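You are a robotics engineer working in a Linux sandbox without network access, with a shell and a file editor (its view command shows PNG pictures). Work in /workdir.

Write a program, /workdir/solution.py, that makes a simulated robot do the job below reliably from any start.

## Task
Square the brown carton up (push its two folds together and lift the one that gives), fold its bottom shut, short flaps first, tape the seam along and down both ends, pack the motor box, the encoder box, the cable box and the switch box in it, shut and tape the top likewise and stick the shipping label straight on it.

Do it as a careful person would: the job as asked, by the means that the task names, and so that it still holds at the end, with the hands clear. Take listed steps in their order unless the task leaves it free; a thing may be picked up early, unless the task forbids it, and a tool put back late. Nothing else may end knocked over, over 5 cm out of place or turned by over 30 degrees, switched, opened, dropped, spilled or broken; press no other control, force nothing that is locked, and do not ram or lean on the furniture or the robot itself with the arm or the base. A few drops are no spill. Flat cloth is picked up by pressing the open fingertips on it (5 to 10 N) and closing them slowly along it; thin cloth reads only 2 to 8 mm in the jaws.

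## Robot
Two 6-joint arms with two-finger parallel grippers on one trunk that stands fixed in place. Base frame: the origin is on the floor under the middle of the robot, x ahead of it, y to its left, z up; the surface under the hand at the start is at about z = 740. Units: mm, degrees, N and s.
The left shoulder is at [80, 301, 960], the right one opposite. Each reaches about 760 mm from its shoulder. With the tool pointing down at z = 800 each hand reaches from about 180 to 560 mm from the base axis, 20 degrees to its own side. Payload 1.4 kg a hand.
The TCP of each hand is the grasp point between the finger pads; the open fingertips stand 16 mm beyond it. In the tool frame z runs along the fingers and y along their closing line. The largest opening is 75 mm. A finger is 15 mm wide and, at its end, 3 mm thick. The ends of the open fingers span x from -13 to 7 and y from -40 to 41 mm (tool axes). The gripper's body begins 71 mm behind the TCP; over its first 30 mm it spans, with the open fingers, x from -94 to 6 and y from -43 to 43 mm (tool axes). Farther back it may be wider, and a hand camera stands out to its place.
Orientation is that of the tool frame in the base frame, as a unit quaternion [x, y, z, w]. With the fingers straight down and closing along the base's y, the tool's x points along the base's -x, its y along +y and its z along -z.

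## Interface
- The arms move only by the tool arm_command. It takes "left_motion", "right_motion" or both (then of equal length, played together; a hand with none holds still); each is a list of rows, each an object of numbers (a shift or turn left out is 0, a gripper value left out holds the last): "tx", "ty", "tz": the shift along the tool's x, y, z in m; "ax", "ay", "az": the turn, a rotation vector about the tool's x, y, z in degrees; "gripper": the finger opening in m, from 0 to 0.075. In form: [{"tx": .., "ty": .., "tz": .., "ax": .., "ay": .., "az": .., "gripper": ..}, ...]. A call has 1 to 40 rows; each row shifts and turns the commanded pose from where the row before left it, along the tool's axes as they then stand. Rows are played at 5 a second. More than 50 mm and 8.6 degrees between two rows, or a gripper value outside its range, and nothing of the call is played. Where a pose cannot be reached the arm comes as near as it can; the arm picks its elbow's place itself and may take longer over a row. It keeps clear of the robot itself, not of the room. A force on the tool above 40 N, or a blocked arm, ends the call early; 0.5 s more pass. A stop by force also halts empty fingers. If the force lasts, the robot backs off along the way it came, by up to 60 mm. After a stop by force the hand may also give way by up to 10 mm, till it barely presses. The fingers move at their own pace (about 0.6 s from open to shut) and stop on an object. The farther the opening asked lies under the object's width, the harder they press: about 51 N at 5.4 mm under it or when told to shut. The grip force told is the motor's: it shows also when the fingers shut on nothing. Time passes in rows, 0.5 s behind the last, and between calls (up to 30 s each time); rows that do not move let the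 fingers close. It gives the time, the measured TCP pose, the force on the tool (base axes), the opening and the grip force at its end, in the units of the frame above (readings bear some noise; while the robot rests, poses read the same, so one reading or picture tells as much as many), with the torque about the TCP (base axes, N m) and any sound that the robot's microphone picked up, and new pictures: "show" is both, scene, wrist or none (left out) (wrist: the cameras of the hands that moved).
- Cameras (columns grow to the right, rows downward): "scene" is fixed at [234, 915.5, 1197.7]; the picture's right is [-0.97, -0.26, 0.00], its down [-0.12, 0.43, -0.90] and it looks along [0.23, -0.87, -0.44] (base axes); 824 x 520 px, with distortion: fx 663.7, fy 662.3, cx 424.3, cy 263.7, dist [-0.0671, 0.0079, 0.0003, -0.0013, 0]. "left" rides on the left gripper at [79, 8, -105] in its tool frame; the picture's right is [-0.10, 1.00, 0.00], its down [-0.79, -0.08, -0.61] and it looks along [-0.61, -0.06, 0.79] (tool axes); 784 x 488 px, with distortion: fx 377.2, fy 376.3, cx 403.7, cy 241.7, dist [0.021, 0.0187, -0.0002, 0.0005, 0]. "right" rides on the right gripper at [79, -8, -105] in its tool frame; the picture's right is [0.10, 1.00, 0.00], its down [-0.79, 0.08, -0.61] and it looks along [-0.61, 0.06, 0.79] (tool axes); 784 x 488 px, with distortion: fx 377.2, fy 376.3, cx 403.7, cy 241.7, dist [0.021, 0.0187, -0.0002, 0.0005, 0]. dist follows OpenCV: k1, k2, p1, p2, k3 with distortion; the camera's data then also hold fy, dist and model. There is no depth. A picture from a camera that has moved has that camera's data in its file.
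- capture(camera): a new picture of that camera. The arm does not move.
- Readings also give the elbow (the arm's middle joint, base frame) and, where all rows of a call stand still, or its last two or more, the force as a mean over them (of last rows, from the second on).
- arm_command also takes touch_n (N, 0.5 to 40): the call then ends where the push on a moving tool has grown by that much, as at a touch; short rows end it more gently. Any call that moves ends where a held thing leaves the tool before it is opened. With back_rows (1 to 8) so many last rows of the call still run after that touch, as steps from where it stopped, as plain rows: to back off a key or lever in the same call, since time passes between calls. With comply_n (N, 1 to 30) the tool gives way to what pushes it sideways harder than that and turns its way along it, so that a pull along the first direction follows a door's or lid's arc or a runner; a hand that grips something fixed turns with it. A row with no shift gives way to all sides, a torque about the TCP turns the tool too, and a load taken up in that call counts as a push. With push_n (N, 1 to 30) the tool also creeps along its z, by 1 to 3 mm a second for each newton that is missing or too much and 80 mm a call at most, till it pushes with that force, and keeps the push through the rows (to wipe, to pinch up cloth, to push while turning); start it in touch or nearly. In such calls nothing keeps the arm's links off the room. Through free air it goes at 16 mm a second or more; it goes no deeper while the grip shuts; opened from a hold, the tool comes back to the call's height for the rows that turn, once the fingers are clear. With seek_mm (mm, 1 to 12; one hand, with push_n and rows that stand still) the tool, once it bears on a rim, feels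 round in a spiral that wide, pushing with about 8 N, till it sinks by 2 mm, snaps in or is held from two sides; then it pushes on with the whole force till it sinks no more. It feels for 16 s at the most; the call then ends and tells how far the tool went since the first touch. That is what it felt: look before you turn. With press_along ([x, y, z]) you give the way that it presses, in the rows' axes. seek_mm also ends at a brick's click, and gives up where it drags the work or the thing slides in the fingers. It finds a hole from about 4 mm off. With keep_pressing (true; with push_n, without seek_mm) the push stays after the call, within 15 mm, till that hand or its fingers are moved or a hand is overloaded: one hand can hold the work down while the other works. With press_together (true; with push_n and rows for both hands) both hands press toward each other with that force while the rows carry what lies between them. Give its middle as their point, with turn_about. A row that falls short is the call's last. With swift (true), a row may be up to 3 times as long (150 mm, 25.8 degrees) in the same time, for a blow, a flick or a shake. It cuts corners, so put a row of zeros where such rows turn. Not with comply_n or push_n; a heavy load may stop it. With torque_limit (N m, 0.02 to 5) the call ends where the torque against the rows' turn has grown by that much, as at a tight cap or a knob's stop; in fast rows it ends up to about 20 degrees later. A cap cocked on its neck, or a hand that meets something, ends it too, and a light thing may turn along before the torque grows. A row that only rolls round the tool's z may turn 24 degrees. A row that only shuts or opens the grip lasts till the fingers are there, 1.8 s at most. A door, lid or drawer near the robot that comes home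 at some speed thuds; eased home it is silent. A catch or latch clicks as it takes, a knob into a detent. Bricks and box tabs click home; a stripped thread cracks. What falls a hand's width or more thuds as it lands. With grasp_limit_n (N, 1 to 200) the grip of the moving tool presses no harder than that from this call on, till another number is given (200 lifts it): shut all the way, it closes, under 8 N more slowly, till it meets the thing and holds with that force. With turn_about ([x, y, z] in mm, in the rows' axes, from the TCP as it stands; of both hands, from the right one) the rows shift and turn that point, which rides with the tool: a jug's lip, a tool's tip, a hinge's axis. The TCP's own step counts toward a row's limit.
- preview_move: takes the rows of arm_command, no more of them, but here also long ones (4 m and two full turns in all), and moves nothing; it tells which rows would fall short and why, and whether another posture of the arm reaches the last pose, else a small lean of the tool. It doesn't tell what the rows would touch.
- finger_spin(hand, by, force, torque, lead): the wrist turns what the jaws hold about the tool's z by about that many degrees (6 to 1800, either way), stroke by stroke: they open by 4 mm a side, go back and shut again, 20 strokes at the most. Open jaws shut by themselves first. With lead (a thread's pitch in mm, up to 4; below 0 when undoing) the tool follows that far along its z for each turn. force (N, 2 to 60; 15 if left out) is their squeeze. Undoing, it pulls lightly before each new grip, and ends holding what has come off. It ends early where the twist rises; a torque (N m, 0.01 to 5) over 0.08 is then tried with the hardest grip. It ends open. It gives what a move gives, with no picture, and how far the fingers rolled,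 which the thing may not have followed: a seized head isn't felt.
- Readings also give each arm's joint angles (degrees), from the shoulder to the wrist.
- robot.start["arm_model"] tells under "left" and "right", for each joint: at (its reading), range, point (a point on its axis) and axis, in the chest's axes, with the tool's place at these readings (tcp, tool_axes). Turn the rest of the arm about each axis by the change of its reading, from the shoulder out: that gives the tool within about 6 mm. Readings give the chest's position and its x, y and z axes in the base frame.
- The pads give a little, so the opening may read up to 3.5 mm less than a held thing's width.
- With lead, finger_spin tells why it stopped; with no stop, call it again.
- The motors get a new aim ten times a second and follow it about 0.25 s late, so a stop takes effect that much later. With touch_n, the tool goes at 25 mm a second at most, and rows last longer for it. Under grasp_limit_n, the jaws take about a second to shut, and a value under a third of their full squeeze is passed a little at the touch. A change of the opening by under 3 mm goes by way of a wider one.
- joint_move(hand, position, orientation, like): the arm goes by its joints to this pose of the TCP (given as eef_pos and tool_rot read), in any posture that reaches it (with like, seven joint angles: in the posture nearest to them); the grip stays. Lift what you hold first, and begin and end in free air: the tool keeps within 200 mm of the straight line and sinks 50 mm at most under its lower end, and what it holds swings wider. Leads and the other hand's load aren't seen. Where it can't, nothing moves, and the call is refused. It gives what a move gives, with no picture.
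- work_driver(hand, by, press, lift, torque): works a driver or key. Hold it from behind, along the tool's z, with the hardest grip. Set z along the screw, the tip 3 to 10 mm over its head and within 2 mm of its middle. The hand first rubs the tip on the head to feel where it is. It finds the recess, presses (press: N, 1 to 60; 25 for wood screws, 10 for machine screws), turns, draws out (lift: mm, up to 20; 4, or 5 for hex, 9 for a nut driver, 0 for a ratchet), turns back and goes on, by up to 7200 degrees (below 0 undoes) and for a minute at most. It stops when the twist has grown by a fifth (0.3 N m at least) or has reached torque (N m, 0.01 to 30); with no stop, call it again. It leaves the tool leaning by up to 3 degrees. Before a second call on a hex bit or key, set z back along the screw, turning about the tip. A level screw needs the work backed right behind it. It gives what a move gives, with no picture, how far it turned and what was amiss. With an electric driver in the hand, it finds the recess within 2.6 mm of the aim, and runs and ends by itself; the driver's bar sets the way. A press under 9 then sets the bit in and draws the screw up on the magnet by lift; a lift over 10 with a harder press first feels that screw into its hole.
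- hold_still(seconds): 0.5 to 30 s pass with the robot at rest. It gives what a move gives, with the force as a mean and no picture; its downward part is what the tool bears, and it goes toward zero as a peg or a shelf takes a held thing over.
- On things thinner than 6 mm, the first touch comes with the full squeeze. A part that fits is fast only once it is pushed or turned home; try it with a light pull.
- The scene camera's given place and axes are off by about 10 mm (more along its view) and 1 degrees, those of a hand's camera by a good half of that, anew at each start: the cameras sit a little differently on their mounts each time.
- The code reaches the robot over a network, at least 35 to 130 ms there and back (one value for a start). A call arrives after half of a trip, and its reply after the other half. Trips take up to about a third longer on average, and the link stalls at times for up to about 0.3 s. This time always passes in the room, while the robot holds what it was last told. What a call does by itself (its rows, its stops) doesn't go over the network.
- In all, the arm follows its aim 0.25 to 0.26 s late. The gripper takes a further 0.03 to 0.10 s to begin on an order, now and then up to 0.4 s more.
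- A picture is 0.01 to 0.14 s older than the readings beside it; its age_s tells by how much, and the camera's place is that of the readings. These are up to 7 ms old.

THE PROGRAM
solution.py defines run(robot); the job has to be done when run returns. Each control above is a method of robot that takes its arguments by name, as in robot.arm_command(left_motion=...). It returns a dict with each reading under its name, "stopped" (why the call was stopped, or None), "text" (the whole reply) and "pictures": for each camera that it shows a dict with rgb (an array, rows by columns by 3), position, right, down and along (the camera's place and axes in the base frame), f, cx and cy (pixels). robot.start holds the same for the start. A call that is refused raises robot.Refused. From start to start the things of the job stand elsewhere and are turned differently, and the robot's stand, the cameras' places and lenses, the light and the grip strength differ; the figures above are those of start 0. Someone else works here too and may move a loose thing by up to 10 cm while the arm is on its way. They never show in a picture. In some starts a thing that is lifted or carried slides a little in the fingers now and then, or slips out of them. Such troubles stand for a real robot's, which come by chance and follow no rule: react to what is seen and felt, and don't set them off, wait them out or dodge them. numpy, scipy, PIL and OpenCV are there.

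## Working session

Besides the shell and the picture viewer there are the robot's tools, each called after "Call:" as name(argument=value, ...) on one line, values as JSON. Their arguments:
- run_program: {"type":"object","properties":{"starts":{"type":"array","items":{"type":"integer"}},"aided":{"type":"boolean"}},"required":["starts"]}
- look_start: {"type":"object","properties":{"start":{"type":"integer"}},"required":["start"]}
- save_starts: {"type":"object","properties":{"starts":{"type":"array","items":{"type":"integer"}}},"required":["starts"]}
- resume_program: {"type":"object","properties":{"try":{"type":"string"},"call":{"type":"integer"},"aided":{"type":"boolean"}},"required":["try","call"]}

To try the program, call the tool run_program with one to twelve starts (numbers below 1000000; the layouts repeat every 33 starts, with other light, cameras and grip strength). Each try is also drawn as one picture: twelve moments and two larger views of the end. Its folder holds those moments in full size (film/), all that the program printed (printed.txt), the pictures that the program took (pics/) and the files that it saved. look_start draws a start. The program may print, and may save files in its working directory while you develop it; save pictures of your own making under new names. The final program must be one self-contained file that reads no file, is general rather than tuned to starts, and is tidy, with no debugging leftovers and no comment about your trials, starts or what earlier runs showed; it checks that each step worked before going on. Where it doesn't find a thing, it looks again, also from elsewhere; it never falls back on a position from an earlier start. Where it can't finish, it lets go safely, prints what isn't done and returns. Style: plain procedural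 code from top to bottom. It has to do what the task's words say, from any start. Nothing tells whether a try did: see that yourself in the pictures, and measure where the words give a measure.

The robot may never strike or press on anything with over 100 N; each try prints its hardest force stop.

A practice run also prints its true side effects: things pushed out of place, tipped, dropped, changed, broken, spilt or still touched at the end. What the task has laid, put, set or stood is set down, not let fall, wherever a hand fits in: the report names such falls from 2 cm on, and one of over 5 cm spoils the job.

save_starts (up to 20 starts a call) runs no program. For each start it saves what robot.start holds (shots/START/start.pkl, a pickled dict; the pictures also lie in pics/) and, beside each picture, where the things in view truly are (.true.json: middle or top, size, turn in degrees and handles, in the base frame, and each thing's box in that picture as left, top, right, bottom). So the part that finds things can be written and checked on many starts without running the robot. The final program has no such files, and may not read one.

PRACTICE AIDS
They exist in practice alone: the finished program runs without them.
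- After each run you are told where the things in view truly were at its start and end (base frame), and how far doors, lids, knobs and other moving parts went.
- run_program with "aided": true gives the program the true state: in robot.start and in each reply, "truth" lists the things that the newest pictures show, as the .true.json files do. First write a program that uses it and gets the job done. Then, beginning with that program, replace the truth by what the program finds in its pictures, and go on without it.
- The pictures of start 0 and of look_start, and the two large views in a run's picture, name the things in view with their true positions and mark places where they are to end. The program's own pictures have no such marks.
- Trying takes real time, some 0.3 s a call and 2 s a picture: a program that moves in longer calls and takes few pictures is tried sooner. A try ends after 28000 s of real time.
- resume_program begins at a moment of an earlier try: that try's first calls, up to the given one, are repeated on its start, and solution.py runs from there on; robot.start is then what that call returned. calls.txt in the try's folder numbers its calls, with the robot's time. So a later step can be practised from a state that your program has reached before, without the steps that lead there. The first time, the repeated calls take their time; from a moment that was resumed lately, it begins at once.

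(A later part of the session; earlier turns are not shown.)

```bash
cd /workdir; cat src/carton.py; cat src/dev.py
```

```text
# ---------------------------------------------------------------- squaring and moving the carton

LONG, WIDE = 240.0, 170.0  # from fold to fold
SQUARE_YAW, TAPING_YAW = -90.0, -35.0
FINGER_EDGE = vec(7, 0, 14)


def axes_of(yaw):
    """Level directions along the carton's length (to the robot's right) and across it (away from the robot)."""
    return heading(yaw), heading(yaw + 90)


def apart(local=FINGERTIP):
    return np.linalg.norm(tip("right", local) - tip("left", local))


def require_held(span, local=FINGERTIP, tolerance=20):
    """Check that the fingertips stand as far apart as the carton between them is long."""
    dev_note('apart', apart(local), span)
    require(abs(apart(local) - span) < tolerance, "the hands have no hold of the carton")


def reaching(side, spot, R, axis, local=FINGERTIP, enough=14):
    """The pose at a spot, leant about an axis as far as the arm's reach calls for."""
    poses = [at(spot, turn(axis, lean) @ R, local) for lean in range(0, 41, 2)]
    return max(poses, key=lambda pose: min(margin(side, *pose), enough))


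def right_fold(fold, yaw, angle):
    return fold + (LONG + WIDE * np.cos(np.radians(angle))) * heading(yaw) + WIDE * np.sin(np.radians(angle)) * Z


def squeeze_poses(fold, yaw, angle, push, straddle=False, gap=0.0, lift=0.0):
    """Both hands on the carton's two folds, with the short walls raised to an angle; fold is the left one.

    The flat carton gives only if the left fingertip pushes low on its fold and the right finger overhangs the other."""
    u, frame, rise = heading(yaw), turn(Z, yaw + 90), np.clip((angle - 15) / 45, 0, 1)
    corner = right_fold(fold, yaw, angle)
    along = unit(corner - fold)
    spot = fold - (3 + 2 * rise + gap) * u + (7 * rise - 5 + lift) * Z
    left = pressing("left", reaching("left", spot, frame @ turn(X, -24 - 12 * rise) @ DOWN, u), push * along - min(push, 4 - 3 * rise) * Z)
    if straddle:
        outer = vec(0, -37.5, 14)
        spot = corner + (6 - 10 * np.clip((90 - angle) / 20, 0, 1)) * u - 15 * Z
        return {"left": left, "right": pressing("right", at(spot, frame @ turn(X, 20) @ leaning(0, 25), outer), -push * along, outer)}
    spot = corner + (6 + gap) * u + (lift - 9 - 6 * rise) * Z
    return {"left": left, "right": pressing("right", reaching("right", spot, frame @ turn(X, 19 * rise - 4) @ DOWN, u), -push * along)}


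def left_fold(middle, yaw, angle=0):
    return middle - (LONG + WIDE * np.cos(np.radians(angle))) / 2 * heading(yaw) + 4 * Z


def fingertips_on(side, point, roll=0):
    """The closed fingertips on a level face, tilted as the distance calls for; tilted by over 45 degrees they would slip."""
    out = point - SHOULDER[side]
    R = leaning(bearing(out), np.interp(np.hypot(*out[:2]), (420, 630), (10, 40)), roll)
    return at(point, R, (5 * np.cos(np.radians(roll)), 0, 15))


def drag_flat(middle, yaw, goal):
    """Drag the flat carton over the table under the fingertips of both hands."""
    beyond_middle = np.clip(320 - middle[0] + 130 * abs(heading(yaw)[0]), 0, 100)

    def spot(side, t):
        u, v = axes_of(yaw + t * (SQUARE_YAW - yaw))
        return middle + t * (goal - middle) - SIGN[side] * 130 * u + beyond_middle * v + 9 * Z

    def hands(t, lift=0.0, push=0.0, pull=0.0):
        return {side: pressing(side, fingertips_on(side, spot(side, t) + lift * Z), pull * unit(spot(side, 1) - spot(side, 0)) - push * Z)
                for side in SIDES}

    swing(grips={"left": 0, "right": 0}, **hands(0, 50))
    move(speed=60, **both([hands(0, -3), hands(0, 0, 6)]))
    move(speed=80, **both([hands(t, 0, 6, 2.7) for t in np.linspace(0.1, 1, 6)]))
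    move(speed=120, **both([hands(1), hands(1, 50)]))


def rising(fold, yaw, angles, most, torque):
    """Waypoints that raise the short walls through these angles, pushing so as to put this torque (N m) on the folds."""
    return both([squeeze_poses(fold, yaw, angle, min(most, 10 * torque / np.sin(np.radians(angle)))) for angle in angles])


def take_folds(middle, yaw, angle):
    """Set the closed fingertips on the two folds of the carton as it lies; returns the left fold."""
    fold, gap, low = left_fold(middle, yaw, angle), 9 + angle / 3, max(angle - 6, 1.4)
    swing(grips={"left": 0, "right": 0}, **squeeze_poses(fold, yaw, low, 0, gap=gap, lift=110))
    if angle == 0:
        require_still_there(SIDES, FLAT_CARTON, "card", middle, yaw, "carton")
    move(**squeeze_poses(fold, yaw, low, 0, gap=gap, lift=14))
    move(speed=30, **squeeze_poses(fold, yaw, low, 0, gap=gap, lift=-5))
    move(speed=50, **squeeze_poses(fold, yaw, low, 6))
    require_held(np.linalg.norm(right_fold(fold, yaw, angle) - fold) + 6, tolerance=20 + angle / 2)
    return fold


def crack_open(fold, yaw):
    """Push the two folds together and lift the right one; push harder for as long as the carton stays flat."""
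    for push, torque in ((21, 0.68), (25, 0.85)):
        move(speed=70, **both([squeeze_poses(fold, yaw, 8, now) for now in (6, push, push, push)]))
        move(speed=40, **rising(fold, yaw, (11, 14, 17, 20, 23, 26), push, torque))
        dev('26')
        move(speed=80, **rising(fold, yaw, (30, 35, 40, 45), push, 0.6))
        dev_note('cracked', push, apart())
        if apart() < 400:
            return
        move(speed=80, **rising(fold, yaw, (35, 25, 15, 8), 7, torque))
    move(speed=50, **both([squeeze_poses(fold, yaw, 1.4, 4), squeeze_poses(fold, yaw, 1.4, 0, gap=9)]))
    raise Failed("the carton does not give")


def raise_walls(fold, yaw, first):
    """Raise the short walls from an angle on, and bend them past square so that they stay."""
    u, frame, inner = heading(yaw), turn(Z, yaw + 90), vec(0, 39, 14)

    def astride(angle, push=0.0):
        return squeeze_poses(fold, yaw, angle, push, straddle=True)

    def on_top(angle, down, along=0.0):
        spot = right_fold(fold, yaw, angle) - 68 * u + 3 * Z
        R = frame @ turn(X, np.interp(angle, (94, 125), (20, 3))) @ leaning(0, 25)
        return pressing("right", at(spot, R, inner), -down * Z - along * u, inner)

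    move(speed=80, **rising(fold, yaw, range(first + 5, 91, 5), 17, 0.45))
    dev('arc')
    require_held(292, tolerance=30)
    wait(2)
    move(speed=150, **both([squeeze_poses(fold, yaw, angle, push) for angle, push in ((70, 1.5), (50, 0.5), (35, 0), (20, 0))]))
    dev('back')
    seat = astride(22)["right"]
    move(right=[shifted(aim("right"), 15 * u + 60 * Z), shifted(seat, 15 * u + 80 * Z)])
    grip(2, right=75)
    move(speed=100, right=shifted(seat, 10 * u))
    dev('seat')
    move(speed=120, **both([astride(angle, 3) for angle in (27, 35, 45, 55, 65, 75, 85, 94)]))
    dev('94')
    move(speed=60, right=on_top(94, 7, 2))
    move(left=[shifted(aim("left"), 50 * Z - 30 * u), REST["left"]])
    dev('top')
    move(speed=100, right=[on_top(100, 7, 1.5), on_top(110, 6.5, 0.5), on_top(120, 5), on_top(128, 5), on_top(135, 5)])
    dev('135')
    wait(3)
    move(speed=100, right=[on_top(125, 2), on_top(112, 1), on_top(100, 0), shifted(on_top(90, 0), 50 * Z)])


def wall_hold(side, point, yaw, pitch, gap=0.0, push=0.0):
    """Both open fingertips on a short wall; the fingers stand 34 degrees off its normal and are pitched about it."""
    u, v = axes_of(yaw)
    n, a, b = SIGN[side] * u, np.radians(34), np.radians(pitch)
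    R = tool(np.cos(a) * n + np.sin(a) * (np.cos(b) * v - np.sin(b) * Z), n)
    return pressing(side, at(point - (LONG / 2 + 4 + gap) * n, R, FINGER_EDGE), push * (n + 0.08 * Z), FINGER_EDGE)


def quarter_turn(middle, yaw, below, ahead, grasp):
    """Take the carton by its short walls and roll it away from the robot by 90 degrees, onto the station.

    below and ahead tell how far it reaches from its walls' middle, grasp where it is held (ahead, up).
    Two fingertips on each wall keep it from swivelling and from folding up under the squeeze."""
    def hold(t, lift=0.0, gap=0.0, push=0.0, ease=0.0):
        a, heading_now = np.radians(90 * t), yaw + (SQUARE_YAW - yaw) * t
        point = middle + (state["square"] - middle) * t + (below * np.cos(a) + ahead * np.sin(a) + lift) * Z
        point = point + turn(heading(heading_now), -90 * t) @ (grasp[0] * heading(heading_now + 90) + grasp[1] * Z)
        pitch = np.interp(middle[0], (360, 440), (35, 29)) + 90 * t - ease
        return {side: wall_hold(side, point, heading_now, pitch, gap, push) for side in SIDES}

    swing(grips={"left": 75, "right": 75}, **hold(0, 60, 55))
    move(**hold(0, 0, 28))
    move(speed=60, **hold(0, push=7))
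    dev('held')
    require_held(248, FINGER_EDGE)
    move(speed=120, spin=30, **both([hold(t, 12, push=7) for t in np.linspace(0, 1, 13)]))
    dev('turned')
    move(speed=40, **hold(1, -3, push=7))
    dev('down')
    require_held(248, FINGER_EDGE)
    move(speed=80, **both([hold(1, 0, 25), hold(1, 25, 55, ease=15), hold(1, 70, 90, ease=40)]))


def slide(middle, yaw, goal, goal_yaw, height, drag=0.7, squeeze=6):
    """Slide the standing carton to another place and heading between two closed fingertips."""
    def touching(side, t, gap, flatter):
        spread, pitch, roll = (55, 95, 90) if side == "left" else (62 + flatter, 42 - 0.6 * flatter, -60)
        u, v = axes_of(yaw + (goal_yaw - yaw) * t)
        n, a, b = SIGN[side] * u, np.radians(spread), np.radians(pitch)
        R = tool(np.cos(a) * n + np.sin(a) * (np.cos(b) * v - np.sin(b) * Z), n) @ turn(Z, roll)
        return at(middle + (goal - middle) * t + (height - TABLE) * Z - (LONG / 2 + 6 + gap) * n, R)

    def hold(t, gap=0.0, push=0.0):
        u, v = axes_of(yaw + (goal_yaw - yaw) * t)
        way = push * u - (t > 0 and push > 0) * drag * np.sign(goal_yaw - yaw) * v
        return {side: pressing(side, touching(side, t, gap, flatter), SIGN[side] * way) for side in SIDES}

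    flatter = max(range(0, 17, 2), key=lambda by: min(8, *(margin("right", *touching("right", t, 28, by)) for t in (0, 1))))
    swing(grips={"left": 0, "right": 0}, **hold(0, 28))
    move(speed=50, **both([hold(0, -4), hold(0, push=2), hold(0, push=squeeze)]))
    require_held(252)
    move(speed=90, spin=25, **both([hold(t, push=squeeze) for t in np.linspace(0, 1, 9)[1:]]))
    dev('slid')
    dev_note('slid', apart())
    move(speed=80, **hold(1, 26))


# ---------------------------------------------------------------- flaps

def on_flap(hinge, inward, angle, radius, gap):
    """A point off the outer face of a flap that is bent in by an angle, and that face's normal."""
    a = np.radians(angle)
    normal = np.sin(a) * Z - np.cos(a) * inward
    return hinge + radius * (np.sin(a) * inward + np.cos(a) * Z) + gap * normal, normal


def bending(angle):
    """The share of its full resistance that a flap puts up at an angle."""
    return min(1.0, (angle + 2) / 17)


def fold_short_flaps(middle, yaw, top, packed):
    """Bend the short flaps far in and hold them, so that they spring back to about level; boxes stop the right one early."""
    u, _ = axes_of(yaw)

    def hands(angle, push=0.0, radius=58, gap=8):
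        poses = {}
        for side in SIDES:
            n, own = SIGN[side] * u, min(angle, 107) if packed and side == "right" else angle
            tilt = np.radians(np.interp(own, (90, 150), (30, 16)))
            spot, normal = on_flap(middle + (top - 6.5 - TABLE) * Z - LONG / 2 * n, n, own, radius, gap)
            pose = reaching(side, spot, tool(np.sin(tilt) * n - np.cos(tilt) * Z, -n), u, (-3, 0, 13), enough=3)
            poses[side] = pressing(side, pose, -push * normal - 5 * (own < angle and push > 0) * Z)
        return poses

    swing(grips={"left": 0, "right": 0}, **hands(0, radius=85, gap=65))
    move(**hands(0, gap=22))
    move(speed=100, **both([hands(angle, 4.3 * bending(angle)) for angle in (0, *np.linspace(15, 154, 10))]))
    dev('short')
    wait(5)
    move(speed=120, **both([hands(angle) for angle in (134, 112, 90, 70)] + [hands(45, radius=75, gap=35)]))
    move(**hands(0, radius=105, gap=62))


def far_flap_pose(middle, yaw, top, angle, push=0.0, along=-45, radius=66, gap=3, width=44, ahead=0.0):
    """The left hand astride the far flap: the pad of its outer finger bends it, the other lands on the near flap."""
    u, v = axes_of(yaw)
    spot, normal = on_flap(middle + (top - 2.5 - TABLE) * Z + along * u + 86.5 * v, -v, angle, radius, gap)
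    return pressing("left", at(spot - width / 2 * v, leaning(yaw, 40)), ahead * u - push * normal)


def fold_long_flaps(middle, yaw, top, packed):
    """Shut the near flap, then the far one; the left hand stays to hold both.

    While the near one is pushed, the left hand braces the empty carton at its far flap. On the packed carton it
    presses the right short flap, which would stand in the way, down on the boxes."""
    u, v = axes_of(yaw)

    def near(angle, push=0.0, radius=62, gap=5, pull=0.0, tilt=50 if packed else 40):
        spot, normal = on_flap(middle + (top - 2.5 - TABLE) * Z + 12 * u - 86.5 * v, v, angle, radius, gap)
        return pressing("right", at(spot, leaning(yaw + 101, tilt, 40)), pull * v - push * normal)

    def near_held(push=17.0, pull=0.0):
        return near(90, push, gap=2, pull=pull, tilt=39)

    def far(angle, push=0.0, **how):
        return far_flap_pose(middle, yaw, top, angle, push, **how)

    def brace(push=0.0, radius=45, gap=3, width=32):
        return far(0, push, along=10, radius=radius, gap=gap, width=width)

    def hold_down(angle, push=0.0, gap=5, aside=0.0):
        spot, _ = on_flap(middle + (top - 6.5 - TABLE) * Z + LONG / 2 * u + 36 * v, -u, angle, 62, gap)
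        return pressing("left", at(spot, turn(u, -aside) @ leaning(yaw, 29), (-3, 0, 13)), -push * Z)

    angles = (0, 8, 16, 24, 32, 40, 50, 60, 70, 80, 90)
    pushes = [near(a, 7.5 * bending(a)) for a in angles[:-2]] + [near(80, 9, gap=3), near(90, 11, gap=2)]
    if packed:
        swing(grips={"left": 0, "right": 0}, left=shifted(hold_down(60), 82 * Z - 30 * u), right=near(0, radius=100, gap=50))
        move(speed=130, left=hold_down(60, gap=20), right=near(0, gap=20))
        move(speed=70, left=[hold_down(70, 2), hold_down(90, 4), hold_down(106, 16, aside=6)])
        move(speed=60, right=pushes)
        move(speed=130, left=[hold_down(95), shifted(hold_down(90), 110 * Z - 30 * u)])
        move(left=far(0, radius=125, gap=14), grips={"left": 44})
        move(speed=110, left=far(0, radius=61, gap=12), right=near_held())
    else:
        swing(grips={"left": 60, "right": 0}, left=brace(radius=135, gap=22, width=60), right=near(0, radius=100, gap=50))
        move(left=brace(gap=22, width=60), right=near(0, gap=20))
        move(left=brace(gap=12), grips={"left": 32})
        move(speed=60, left=[brace(max(7 * bending(a) * np.cos(np.radians(a + 12)), 0.7)) for a in angles], right=pushes)
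        move(speed=110, left=[far(0, along=10, gap=10), far(0, gap=10)], right=near_held(), grips={"left": 44})
    dev('near90')
    angles = (0, 8, 16, 26, 38, 50, 65, 80)
    move(speed=70, left=[far(a, 8.5 * bending(a)) for a in angles],
         right=[near_held(pull=7 * bending(a) * np.cos(np.radians(a))) for a in angles])
    dev('far80')
    move(speed=60, left=far(90, 18, gap=2, ahead=3))
    dev_note('held flaps', tip("left")[2] - top, tip("right")[2] - top)
    state["jammed"] = max(tip(side)[2] for side in SIDES) > top + 16
    require(not state["jammed"], "the long flaps did not go down")
    off = near_held(0)
    move(speed=150, right=[off, shifted(off, 40 * Z - 20 * v), shifted(off, 70 * Z - 150 * v)])


# ---------------------------------------------------------------- DEV ONLY
import json, pickle, time, sys, glob, traceback
np.set_printoptions(precision=1, suppress=True, linewidth=200)
_log = open('log.txt', 'a', buffering=1)
_n = [0]
SHOW = ('trouble', 'near90', 'far80', 'tape_over', 'tape_wall', 'label_free'); QUIET = True; STOP_AFTER = 99; FIRST = [0]; STEP = [0]; SKIP = ()
def log(*a):
    print(*a, file=_log)
def _keep(): return {a: b for a, b in state.items() if a not in ('robot', 'reading')}
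class Spy:
    def __init__(s, r):
        s.r = r; s.start = r.start; s.Refused = r.Refused; s.n = 0; s.last = 0; s.truth = r.start.get('truth'); s.t0 = time.time()
    def __getattr__(s, name):
        def f(**k):
            r = getattr(s.r, name)(**k); s.n += 1
            if 'truth' in r: s.truth = r['truth']
            if name != 'capture':
                s.last = s.n
                why = r.get('stopped') or 'out of reach' in r['text']
                with open('states.pkl', 'ab') as fh:
                    pickle.dump((s.n, r['time'], r['left_eef_pos'], r['right_eef_pos'], _keep(), [x for x in SIDES if why and x + '_motion' in k], STEP[0], False), fh)
                fr = sys._getframe(1)
                while fr.f_code.co_name in ('order', 'play', 'move', 'swing', 'grip', 'wait', 'rest'): fr = fr.f_back
                t = f"#{s.n} t={r['time']} {fr.f_code.co_name}"
                for side in SIDES:
                    if side + '_motion' in k or name != 'arm_command':
                        state['reading'] = r; p = measured(side)[0]; e = p - state['aim'][side][0]
                        t += f" {side[0].upper()}{p} e{e} F{np.array(r[side+'_wrist_force'])} w{r[side+'_gripper_width']}"
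                extra = [l for l in r['text'].split('\n') if not l.startswith(('left_', 'right_', 'time', 'chest', 'left joints', 'right joints'))]
                log(t, ' ; '.join(extra))
            return r
        return f
_tag = ['']
_picture = picture
def picture(c):
    pic = _picture(c); _n[0] += 1
    name = f's{_n[0]:03d}_{_tag[0]}_{c}'
    cv2.imwrite(name + '.png', pic['rgb'][..., ::-1])
    d = {k: v for k, v in pic.items() if k != 'rgb'}
    pickle.dump({'cam': d, 'truth': state['robot'].truth, 'state': _keep(), 'reading': {k: v for k, v in state['reading'].items() if k not in ('pictures', 'text', 'truth')}}, open(name + '.pkl', 'wb'))
    log('snap', name, 'call', state['robot'].n)
    return pic
_snapshot = snapshot
def snapshot(side):
    fr = sys._getframe(1)
    while fr.f_code.co_name in ('<listcomp>', 'look_from', 'find', 'carton_views'): fr = fr.f_back
    _tag[0] = fr.f_code.co_name.replace('_', '').replace('requirestillthere', 'still'); return _snapshot(side)
def snap(*cams, tag=''):
    _tag[0] = tag.replace('_', ''); return [picture(c) for c in cams]
def truth(name=None):
    T = {t['name']: t for t in state['robot'].truth or []}
    return T if name is None else T.get(name)
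def carton_log(keys=('left wall', 'flap')):
    o = []
    for n, t in sorted(truth().items()):
        if n == 'brown carton': o.append(f"c{t.get('centre')} yaw{t['yaw']} tilt{t.get('tilt')}")
        elif 'now' in t and any(k in n for k in keys): o.append(f"{''.join(w[:2] for w in n.split()[2:] if w != 'flap')}={t['now']:.0f}")
    log('   TRUE', ' '.join(o))
def dev(tag, cams=('scene',)):
    if SHOW is None or tag in SHOW:
        snap(*cams, tag=tag); carton_log()
        if 'label' in tag: label_log()
def label_log():
    t = truth('shipping label'); log('   TRUE label', t and {k: v for k, v in t.items() if k not in ('box', 'name', 'size')})
def dev_label(place):
    log('   LABEL', place, 'carton', state['carton']); label_log()
def dev_note(*a): log('   NOTE', *[np.round(x, 2) if isinstance(x, (float, np.ndarray)) else x for x in a])
def dev_fit(what, place, spread, fitting, n):
    log('   FIT', what, np.round(place, 1), 'sd', np.round(spread[:3], 2), f'share {fitting:.2f} views {n}')
def dev_roll(point, m, yaw, top):
    u, v = axes_of(yaw); r = tip('right', ROLLER) - m
    log('      ROLL', np.array(point), f's {-r@u:.0f} z {r[2]+TABLE-top:.0f} v {r@v:.0f}')
def dev_edge(ys, score):
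    k = np.argmax(score); far = abs(np.arange(len(score)) - k) > 7; state['edge_score'] = (ys[k + 1], score[k], ys[1 + np.argmax(score * far)], (score * far).max()); log('   EDGE', state['edge_score'])
def dev_gun():
    g = truth('red tape gun'); log('   GUN', state['gun'][0][:2], round(state['gun'][1], 1), 'true', g and (g['handles'][0], g['yaw'], g['tilt']))
def dev_carton(views):
    m, yaw = state['carton']; t = truth('brown carton'); st = state['stage']; e = ''
    if t:
        ty = wrap(t['yaw'] - yaw, 180) + yaw; u, v = axes_of(ty); c = vec(*t['centre'][:2], TABLE)
        w = truth('brown carton left wall') or truth('brown carton right wall') or {'now': 90}; a = np.radians(w['now'])
        c = c + 85 * np.cos(a) * u + (87 * np.sin(a) * v if 'bottom' in st else -87 * np.sin(a) * v if 'top' in st else 0)
        e = f'err u {(m-c)@u:.1f} v {(m-c)@v:.1f} yaw {yaw-ty:.1f}'
    log('   CARTON', st, m[:2], round(yaw, 1), e); carton_log()
_note_box = note_box
def note_box(name, middle, yaw):
    _note_box(name, middle, yaw); t = truth(name)
    log('   BOX', name, middle[:2], round(yaw), 'true', t and (t['centre'], t['yaw'], t['tilt']))
_play = play
def play(paths, grips=None, grip_at=0.0, **options):
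    for side, path in paths.items():
        m = [margin(side, *pose) for pose in path]
        if min(m) < 0.5:
            k = int(np.argmin(m)); log('   LOW MARGIN', side, round(min(m), 1), path[k][0], joints_for(side, *path[k]))
    return _play(paths, grips, grip_at, **options)
_fp = free_path
def free_path(ends, widths, moving):
    t = time.process_time(); j = _fp(ends, widths, moving); g = gaps_along(j, widths, moving); t = time.process_time() - t
    N = ['arms'] + [s[0] + ':' + str(n) for s in moving for n in {**FIXTURES, **state['room']}]; w = lambda r: f'{r.min():.0f} {N[r.argmin()]}'
    if t > 1.5 or g.min() < 8: log(f'   PLAN {sys._getframe(2).f_code.co_name} {t:.1f}s gap {w(g.min(0))} ends {w(g[0])}, {w(g[-1])}')
    return j
_begin = begin
def begin(robot):
    r = robot.start
    if r['time'] < 0.5: return _begin(Spy(robot))
    state.update(robot=Spy(robot), reading=r)
    for f in sorted(glob.glob('/workdir/runs/*/states.pkl'), reverse=True):
        C = []
        with open(f, 'rb') as fh:
            while True:
                try: n, t, lp, rp, keep, lost, step, boundary = pickle.load(fh)
                except Exception: break
                e = np.abs(np.r_[lp, rp] - np.r_[r['left_eef_pos'], r['right_eef_pos']]).max()
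                if abs(t - r["time"]) < 25 and e < 4.0: C.append((abs(t - r['time']) + 5 * e - boundary, t, keep, lost, n, step))
        if C:
            _, t, keep, lost, n, step = min(C, key=lambda c: c[0])
            state.update(dict(heard='', tried=[], jumbled=False, jammed=False, gun_touched=True, taped=None, planned_for=keep.get('carton')), **keep); state['robot'].n = state['robot'].last = n; FIRST[0] = step; state['seen'] = False
            for side in lost: resync(side)
            log('resumed', f, n, 'step', step); return
    raise RuntimeError('NO STATE FOUND')
_k = [-1]
_let_go = let_go
def let_go():
    log('   TROUBLE', repr(sys.exc_info()[1]), [f'{f.name}:{f.lineno}' for f in traceback.extract_tb(sys.exc_info()[2])][1:7]); dev('trouble'); _let_go()
_persist = persist
def persist(step, *a):
    _k[0] += 1; k = STEP[0] = _k[0]
    if k < FIRST[0] or k > STOP_AFTER or k in SKIP: return True
    r = state['reading']; s = state['robot']
    log(f'STEP {k} {JOB[k][0]} | call {s.last} t={r["time"]} rt={time.time()-s.t0:.0f} cpu={time.process_time():.0f}')
    with open('states.pkl', 'ab') as fh: pickle.dump((s.last, r['time'], r['left_eef_pos'], r['right_eef_pos'], _keep(), [], k, True), fh)
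    return _persist(step, *a)
```

```bash
cd /workdir; cat src/find.py
```

```text
# ---------------------------------------------------------------- calibration and survey

FLAT_CARTON = [np.array([(u, v, z) for u, z in ((-206, 0), (-206, 7), (-35, 11), (35, 0), (204.5, 5), (203, 11))
                         for v in (-135.5, 135.5)])]
GUN_RED = [disc(133, 25.5, 36, (54,)), block((-60, 68), (-11, 11), (12, 46))]
LABEL_ON_FEEDER = [block((-38, 38), (-57, 57), (75,))]
BOARD_LEAN = np.radians(27)
BOARD_DRAWINGS = [np.array([(a, b * np.sin(BOARD_LEAN), b * np.cos(BOARD_LEAN)) for a, b in outline]) for outline in (
    ((54, 13), (54, 79), (147, 79), (147, 13)), ((-149, 36), (-149, 64), (-117, 86), (-55, 64), (-55, 36), (-87, 14)))]
BOX_SIZE = {"motor box": (100, 55, 40), "encoder box": (75, 50, 35), "cable box": (85, 52, 28), "switch box": (70, 45, 30)}
# Joint angles of the right arm, mirrored for the left one, that show the table from many sides.
SURVEY = [(-15, -8, 91, 78, 5, -14), (12, 20, 62, 70, 0, 0), (56, -25, 105, 75, -13, -103), (-13, 17, 102, 74, 48, -102),
          (59, -39, 158, 21, -26, -101), (-2, -40, 150, 42, 31, -95), (27, 39, 70, 76, 14, -71), (-27, 1, 127, 69, 44, -30),
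          (21, -6, 120, 55, 19, -5), (16, 30, 88, 64, 34, 59), (13, -37, 155, 23, 33, 99), (70, -40, 142, 46, -28, 102),
          (-42, 3, 98, 69, 28, -69)]
MIRROR = {"left": vec(-1, 1, 1, 1, -1, -1), "right": np.ones(6)}
ERROR_SPREADS = np.r_[0.6, 0.8, 0.8, 2.5, 2.5, 2.5, 2.5, 2.5, 2.5, 0.3, 7, 7, 7, 0.6, 0.6, 0.6]
FINGER_ENDS = np.array([(6.8, -40.2, 16), (6.8, 40.2, 16)])


def finger_ends(views):
    """The pixels at which one hand's views show the ends of its open fingers."""
    dark = (np.mean([view["masks"]["dark"] for view in views], axis=0) > 0.6).astype(np.uint8)
    patches, ends = cv2.connectedComponents(cv2.morphologyEx(dark, cv2.MORPH_OPEN, np.ones((3, 3), np.uint8)))[1], []
    for x, y in project(views[0], state["mount"][views[0]["side"]], FINGER_ENDS).astype(int):
        near = patches[y - 70:y + 70, x - 75:x + 75]
        rows, columns = np.nonzero(near == 1 + np.bincount(near[-1], minlength=2)[1:].argmax())
        ends.append((x - 75 + columns[rows < rows[0] + 4].mean(), y - 70 + rows[0]))
    return np.array(ends)


def calibrate(views):
    """Fit both arms' errors to the outline of the flat carton in all views; returns its place, or None."""
    homes = {side: joints_for(side, vec(280, 300 * SIGN[side], 750), DOWN) for side in SIDES}
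    own = {side: [view for view in views if view["side"] == side] for side in SIDES}
    ends = {side: finger_ends(own[side]) for side in SIDES}

    def errors_in(x):
        """The arms read true where they touch the table in front of their shoulders."""
        errors = {"left": x[3:19].copy(), "right": x[19:].copy()}
        for side, q in homes.items():
            errors[side][SEAT] -= pose_for(side, q + unread(q, errors[side]))[0] - pose_for(side, q)[0]
        return errors

    def unpack(x):
        errors = errors_in(x)
        return [(camera_pose(view, errors[view["side"]]), x[:3]) for view in views]

    def finger_misses(x):
        return np.concatenate([project(own[side][0], mount_of(side, errors), FINGER_ENDS) - ends[side]
                               for side, errors in zip(SIDES, (x[3:19], x[19:]))]).ravel()

    place = search(views[::3], FLAT_CARTON, "card", around((400, 0), -90, 160, 80, (-30, 0, 30)), (32, 16, 8))[0]
    x, _, fitting = adjust([(view, FLAT_CARTON, "card") for view in views], np.r_[place, np.zeros(32)],
                           np.r_[50, 50, 20, ERROR_SPREADS, ERROR_SPREADS], unpack, (44, 40, 30, 20, 12, 8, 5), finger_misses)
    dev_fit("calibration", x, finger_misses(x), fitting, len(views))
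    if fitting < 0.7:
        return None
    state["errors"] = errors_in(x)
    for side in SIDES:
        resync(side)
    for view in views:
        view["free"] = unhidden(view)
    return x[:3]


def lying_carton(angle):
    """The carton as a tube on its side, its short walls raised to an angle."""
    lean, height = 85 * np.cos(np.radians(angle)), 8 + 170 * np.sin(np.radians(angle))
    return [np.r_[block((-124 - lean, 124 - lean), (-135.5, 135.5), (0,)), block((lean - 124, lean + 124), (-135.5, 135.5), (height,))]]


def standing_carton(top, open_flaps):
    height = top - TABLE
    flaps = [block((-120, 120), (v - 2, v + 2), (height, height + 82)) for v in (-87, 87)]
    return [block((-124, 124), (-89, 89), (0, height + 79 * (open_flaps == 4)))] + flaps * (open_flaps == 2)


INVERTED_TOP, UPRIGHT_TOP = 930.0, 848.0
OPENINGS = {"flat": 0, "barely open": 9, "a little open": 20, "half open": 40, "nearly square": 60, "a tube": 84}
STAGES = {**{stage: lying_carton(angle) if angle else FLAT_CARTON for stage, angle in OPENINGS.items()},
          "lying on its side": [block((-124, 124), (-136, 54), (0, 178))],
          **{f"{how} at the {end}": standing_carton(top, open_flaps) for end, top in (("bottom", INVERTED_TOP), ("top", UPRIGHT_TOP))
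             for how, open_flaps in (("open", 4), ("half shut", 2), ("shut", 0))}}


def box_shape(size):
    return [block((-size[0] / 2, size[0] / 2), (-size[1] / 2, size[1] / 2), (0, size[2]))]


def box_in(views, name):
    """A box's place; it is noted whether it lies on its base or on its side."""
    length, width, height = BOX_SIZE[name]
    starts = starts_at([spot for spot in spots_of(views, BOX_COLOUR[name], height / 2) if spot[1] > -200], (0, 45, 90, 135))
    fitting, place = best_fit(views, box_shape(BOX_SIZE[name]), BOX_COLOUR[name], starts)
    state["size"][name] = BOX_SIZE[name]
    if fitting < 0.7:
        on_side, other_place = best_fit(views, box_shape((length, height, width)), BOX_COLOUR[name], starts)
        if on_side > fitting + 0.2:
            fitting, place, state["size"][name] = on_side, other_place, (length, height, width)
    return place if fitting > 0.62 else None


def gun_in(views):
    spots = [spot for spot in spots_of(views, "gun red", 54, 1000, 7000) if spot[1] < -100]
    return locate(views, GUN_RED, "gun red", starts_at(spots, range(-30, 91, 30), (133, 25.5)), 0.45)


def label_in(views):
    return locate(views, LABEL_ON_FEEDER, "white", starts_at(spots_of(views, "white", 75, 1000, 12000), (-120, -90, -60)))


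def board_in(views):
    spots = [spot for spot in spots_of(views, "card", 41, 1500, 9000) if spot[0] > 450]
    return locate(views, BOARD_DRAWINGS, "card", starts_at(spots, (-105, -90, -75), (100, 21)), 0.45, 8)


def ball_in(views):
    spots = starts_at(spots_of(views, "yellow", 37, 1000, 6000), (0,))
    ball = [np.concatenate([disc(0, 0, 33 * np.cos(a), (37 + 33 * np.sin(a),)) for a in np.radians((-30, 0, 30, 60, 89))])]
    return locate(views, ball, "yellow", spots, 0.3, 8)


GRID = block(range(160, 900, 10), range(-700, 700, 10), (TABLE,))


def on_table_top(view, points, image, scale=1):
    """What an image of a view shows at points of the table top, and which of them it faces unhidden."""
    camera = camera_pose(view)
    pixels, rays_out = project(view, camera, points).astype(np.float32)[None], points - camera[0]
    facing = (rays_out @ camera[1][:, 2] > 40) & (np.linalg.norm(rays_out, axis=1) < 2 * (camera[0][2] - TABLE))
    free = cv2.remap(view["free"].astype(np.uint8), pixels / COARSE, None, cv2.INTER_NEAREST)[0]
    return cv2.remap(image.astype(np.float32), pixels / scale, None, cv2.INTER_LINEAR)[0], facing & (free > 0)


def bare_table(views):
    """For each point of the grid, whether most views that face it show the bare table top there."""
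    return sum(np.multiply(*on_table_top(view, GRID, layer(view, "grey")[1], COARSE)) for view in views) > 0


def right_edge(views):
    """How far the table reaches to the right: the line beyond the tape gun across which all views change in brightness."""
    handle, yaw = state["gun"]
    ys = np.arange(min(handle[1] + 133 * np.sin(np.radians(yaw)), state["label"][0][1]) - 50, -720, -3)
    steps, counts = 0, 0
    for view in views:
        light, seen = (a.reshape(-1, len(ys)) for a in on_table_top(view, block(handle[0] + np.arange(0, 500, 10), ys, (TABLE,)), view["light"]))
        seen = seen[:, 3:] & seen[:, :-3]
        steps, counts = steps + (np.minimum(abs(light[:, 3:] - light[:, :-3]), 0.2) * seen).sum(0), counts + seen.sum(0)
    steps = steps / (counts + 40)
    dev_edge(ys, steps)
    return ys[np.nonzero(steps > 0.85 * steps.max())[0][-1]]


def is_table(spot):
    return state["table"][np.linalg.norm(GRID - spot, axis=1) < 50].mean() > 0.85


def note_box(name, middle, yaw):
    length, width, height = state["size"][name]
    state["room"][name] = (middle, yaw, length / 2, width / 2, TABLE + height)


def note_gun(handle, yaw):
    state["gun"], frame = (handle, yaw), turn(Z, yaw)
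    if not state["gun_touched"]:
        state["gun_at_first"] = state["gun"]
    state["room"].update(roll=(handle + frame @ vec(133, 25, 0), yaw, 50, 50, TABLE + 58),
                         handle=(handle + frame @ vec(10, 0, 0), yaw, 72, 12, TABLE + 47),
                         roller=(handle + frame @ vec(210, -18, 0), yaw, 38, 28, TABLE + 55))


def note_label(middle, yaw):
    state["label"], state["room"]["feeder"] = (middle, yaw), (middle + 14 * heading(yaw + 90), yaw, 60, 72, TABLE + 75)


def note_carton(stage, middle, yaw, seen=False):
    length, width, height = abs(np.concatenate(STAGES[stage])).max(0)
    state["room"]["carton"] = (middle, yaw, length, width, TABLE + height)
    state.update(stage=stage, carton=(middle, yaw), seen=seen)


def carton_views(sides=SIDES, azimuth=66, distance=455):
    middle, *_, top = state["room"]["carton"]
    target = middle + (top - TABLE) / 2 * Z
    elevation = np.interp(target[2], (750, 800, 870), (52, 44, 35))
    return look_from(**{side: view_pose(side, target, distance, -azimuth * SIGN[side], elevation, 25 * SIGN[side]) for side in sides})


def find_carton(*stages, sides=SIDES):
    """Look for the carton near where it was, and note which of these stages it shows; returns the views."""
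    views = []
    for azimuth, distance in ((66, 455), (36, 505), (81, 505)):
        views += carton_views(sides, azimuth, distance)
        fits_found = []
        for stage in stages:
            fits_found.append((*best_fit(views, STAGES[stage], "card", around(*state["carton"], turns=(-20, 0, 20)), 5), stage))
            if fits_found[-1][0] > 0.75:
                break
        fitting, place, stage = max(fits_found, key=lambda fit: fit[0])
        if fitting > 0.45:
            note_carton(stage, *on_table(place), seen=True)
            dev_carton(views)
            return views
    raise Failed("the carton is not " + " or ".join(stages))


def carton(*other_stages):
    """The carton's place; it is looked for unless it has been seen since it was last touched."""
    if not state["seen"]:
        find_carton(*dict.fromkeys((state["stage"], *other_stages)))
    return state["carton"]


def flaps_stand(views, end, how, folded):
    """Whether the views show the flaps that stand up at one stage and are folded at the next."""
    middle, yaw = state["carton"]
    share = max(coverage([view], STAGES[f"{how} at the {end}"], (*middle[:2], yaw), "card", STAGES[f"{folded} at the {end}"]) for view in views)
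    dev_note('flaps', how, share)
    return share > 0.65


def find_box(name, near):
    targets = [near, vec(350, 330, TABLE), vec(600, 400, TABLE), vec(600, 120, TABLE), vec(260, 100, TABLE)]
    note_box(name, *on_table(find(name, "left", targets, 330, lambda views: box_in(views, name))))


def find_gun(near):
    note_gun(*on_table(find("tape gun", "right", [near], 380, gun_in)))


def find_label(near):
    note_label(*on_table(find("label", "right", [near + 75 * Z], 260, label_in)))


def survey():
    """Look round with both hands, calibrate the arms and note where everything is."""
    state["room"] = {"things": (vec(500, 0, 0), 0, 600, 900, 830), "board": (vec(900, 0, 0), 0, 345, 320, 1010)}
    views, flat = [], None
    for tilt in (0, 8):
        for q in SURVEY:
            views += look_from(**{side: pose_for(side, (q - tilt * np.eye(6)[3]) * MIRROR[side]) for side in SIDES})
        flat = calibrate(views)
        if flat is not None:
            break
    require(flat is not None, "the flat carton is nowhere to be seen")
    note_carton("flat", *on_table(flat))
    for name in BOX_SIZE:
        place = box_in(views, name)
        if place is None:
            find_box(name, vec(450, 300, TABLE))
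        else:
            note_box(name, *on_table(place))
    for place, note, look_again, near in ((gun_in(views), note_gun, find_gun, vec(430, -350, TABLE)),
                                          (label_in(views), note_label, find_label, vec(650, -350, TABLE))):
        if place is None:
            look_again(near)
        else:
            note(*on_table(place))
    board, ball = board_in(views), ball_in(views)
    foot, yaw = on_table(find("instruction board", "right", [vec(700, 0, 800)], 450, board_in) if board is None else board)
    del state["room"]["things"], state["room"]["board"]
    for step in range(6):
        front = 44 * step * np.tan(BOARD_LEAN)
        state["room"]["board", step] = (foot + (193 + front) / 2 * heading(yaw + 90), yaw, 210, (193 - front) / 2, TABLE + 44 * (step + 1))
    if ball is not None:
        state["room"].update(dish=(on_table(ball)[0], 0, 60, 60, TABLE + 22), ball=(on_table(ball)[0], 0, 33, 33, TABLE + 70))
    state["table_edge"] = right_edge(views)
    state["table"] = bare_table(views) | (gaps_to(state["room"].values(), GRID[:, None], 0).min(1) < 25)
```

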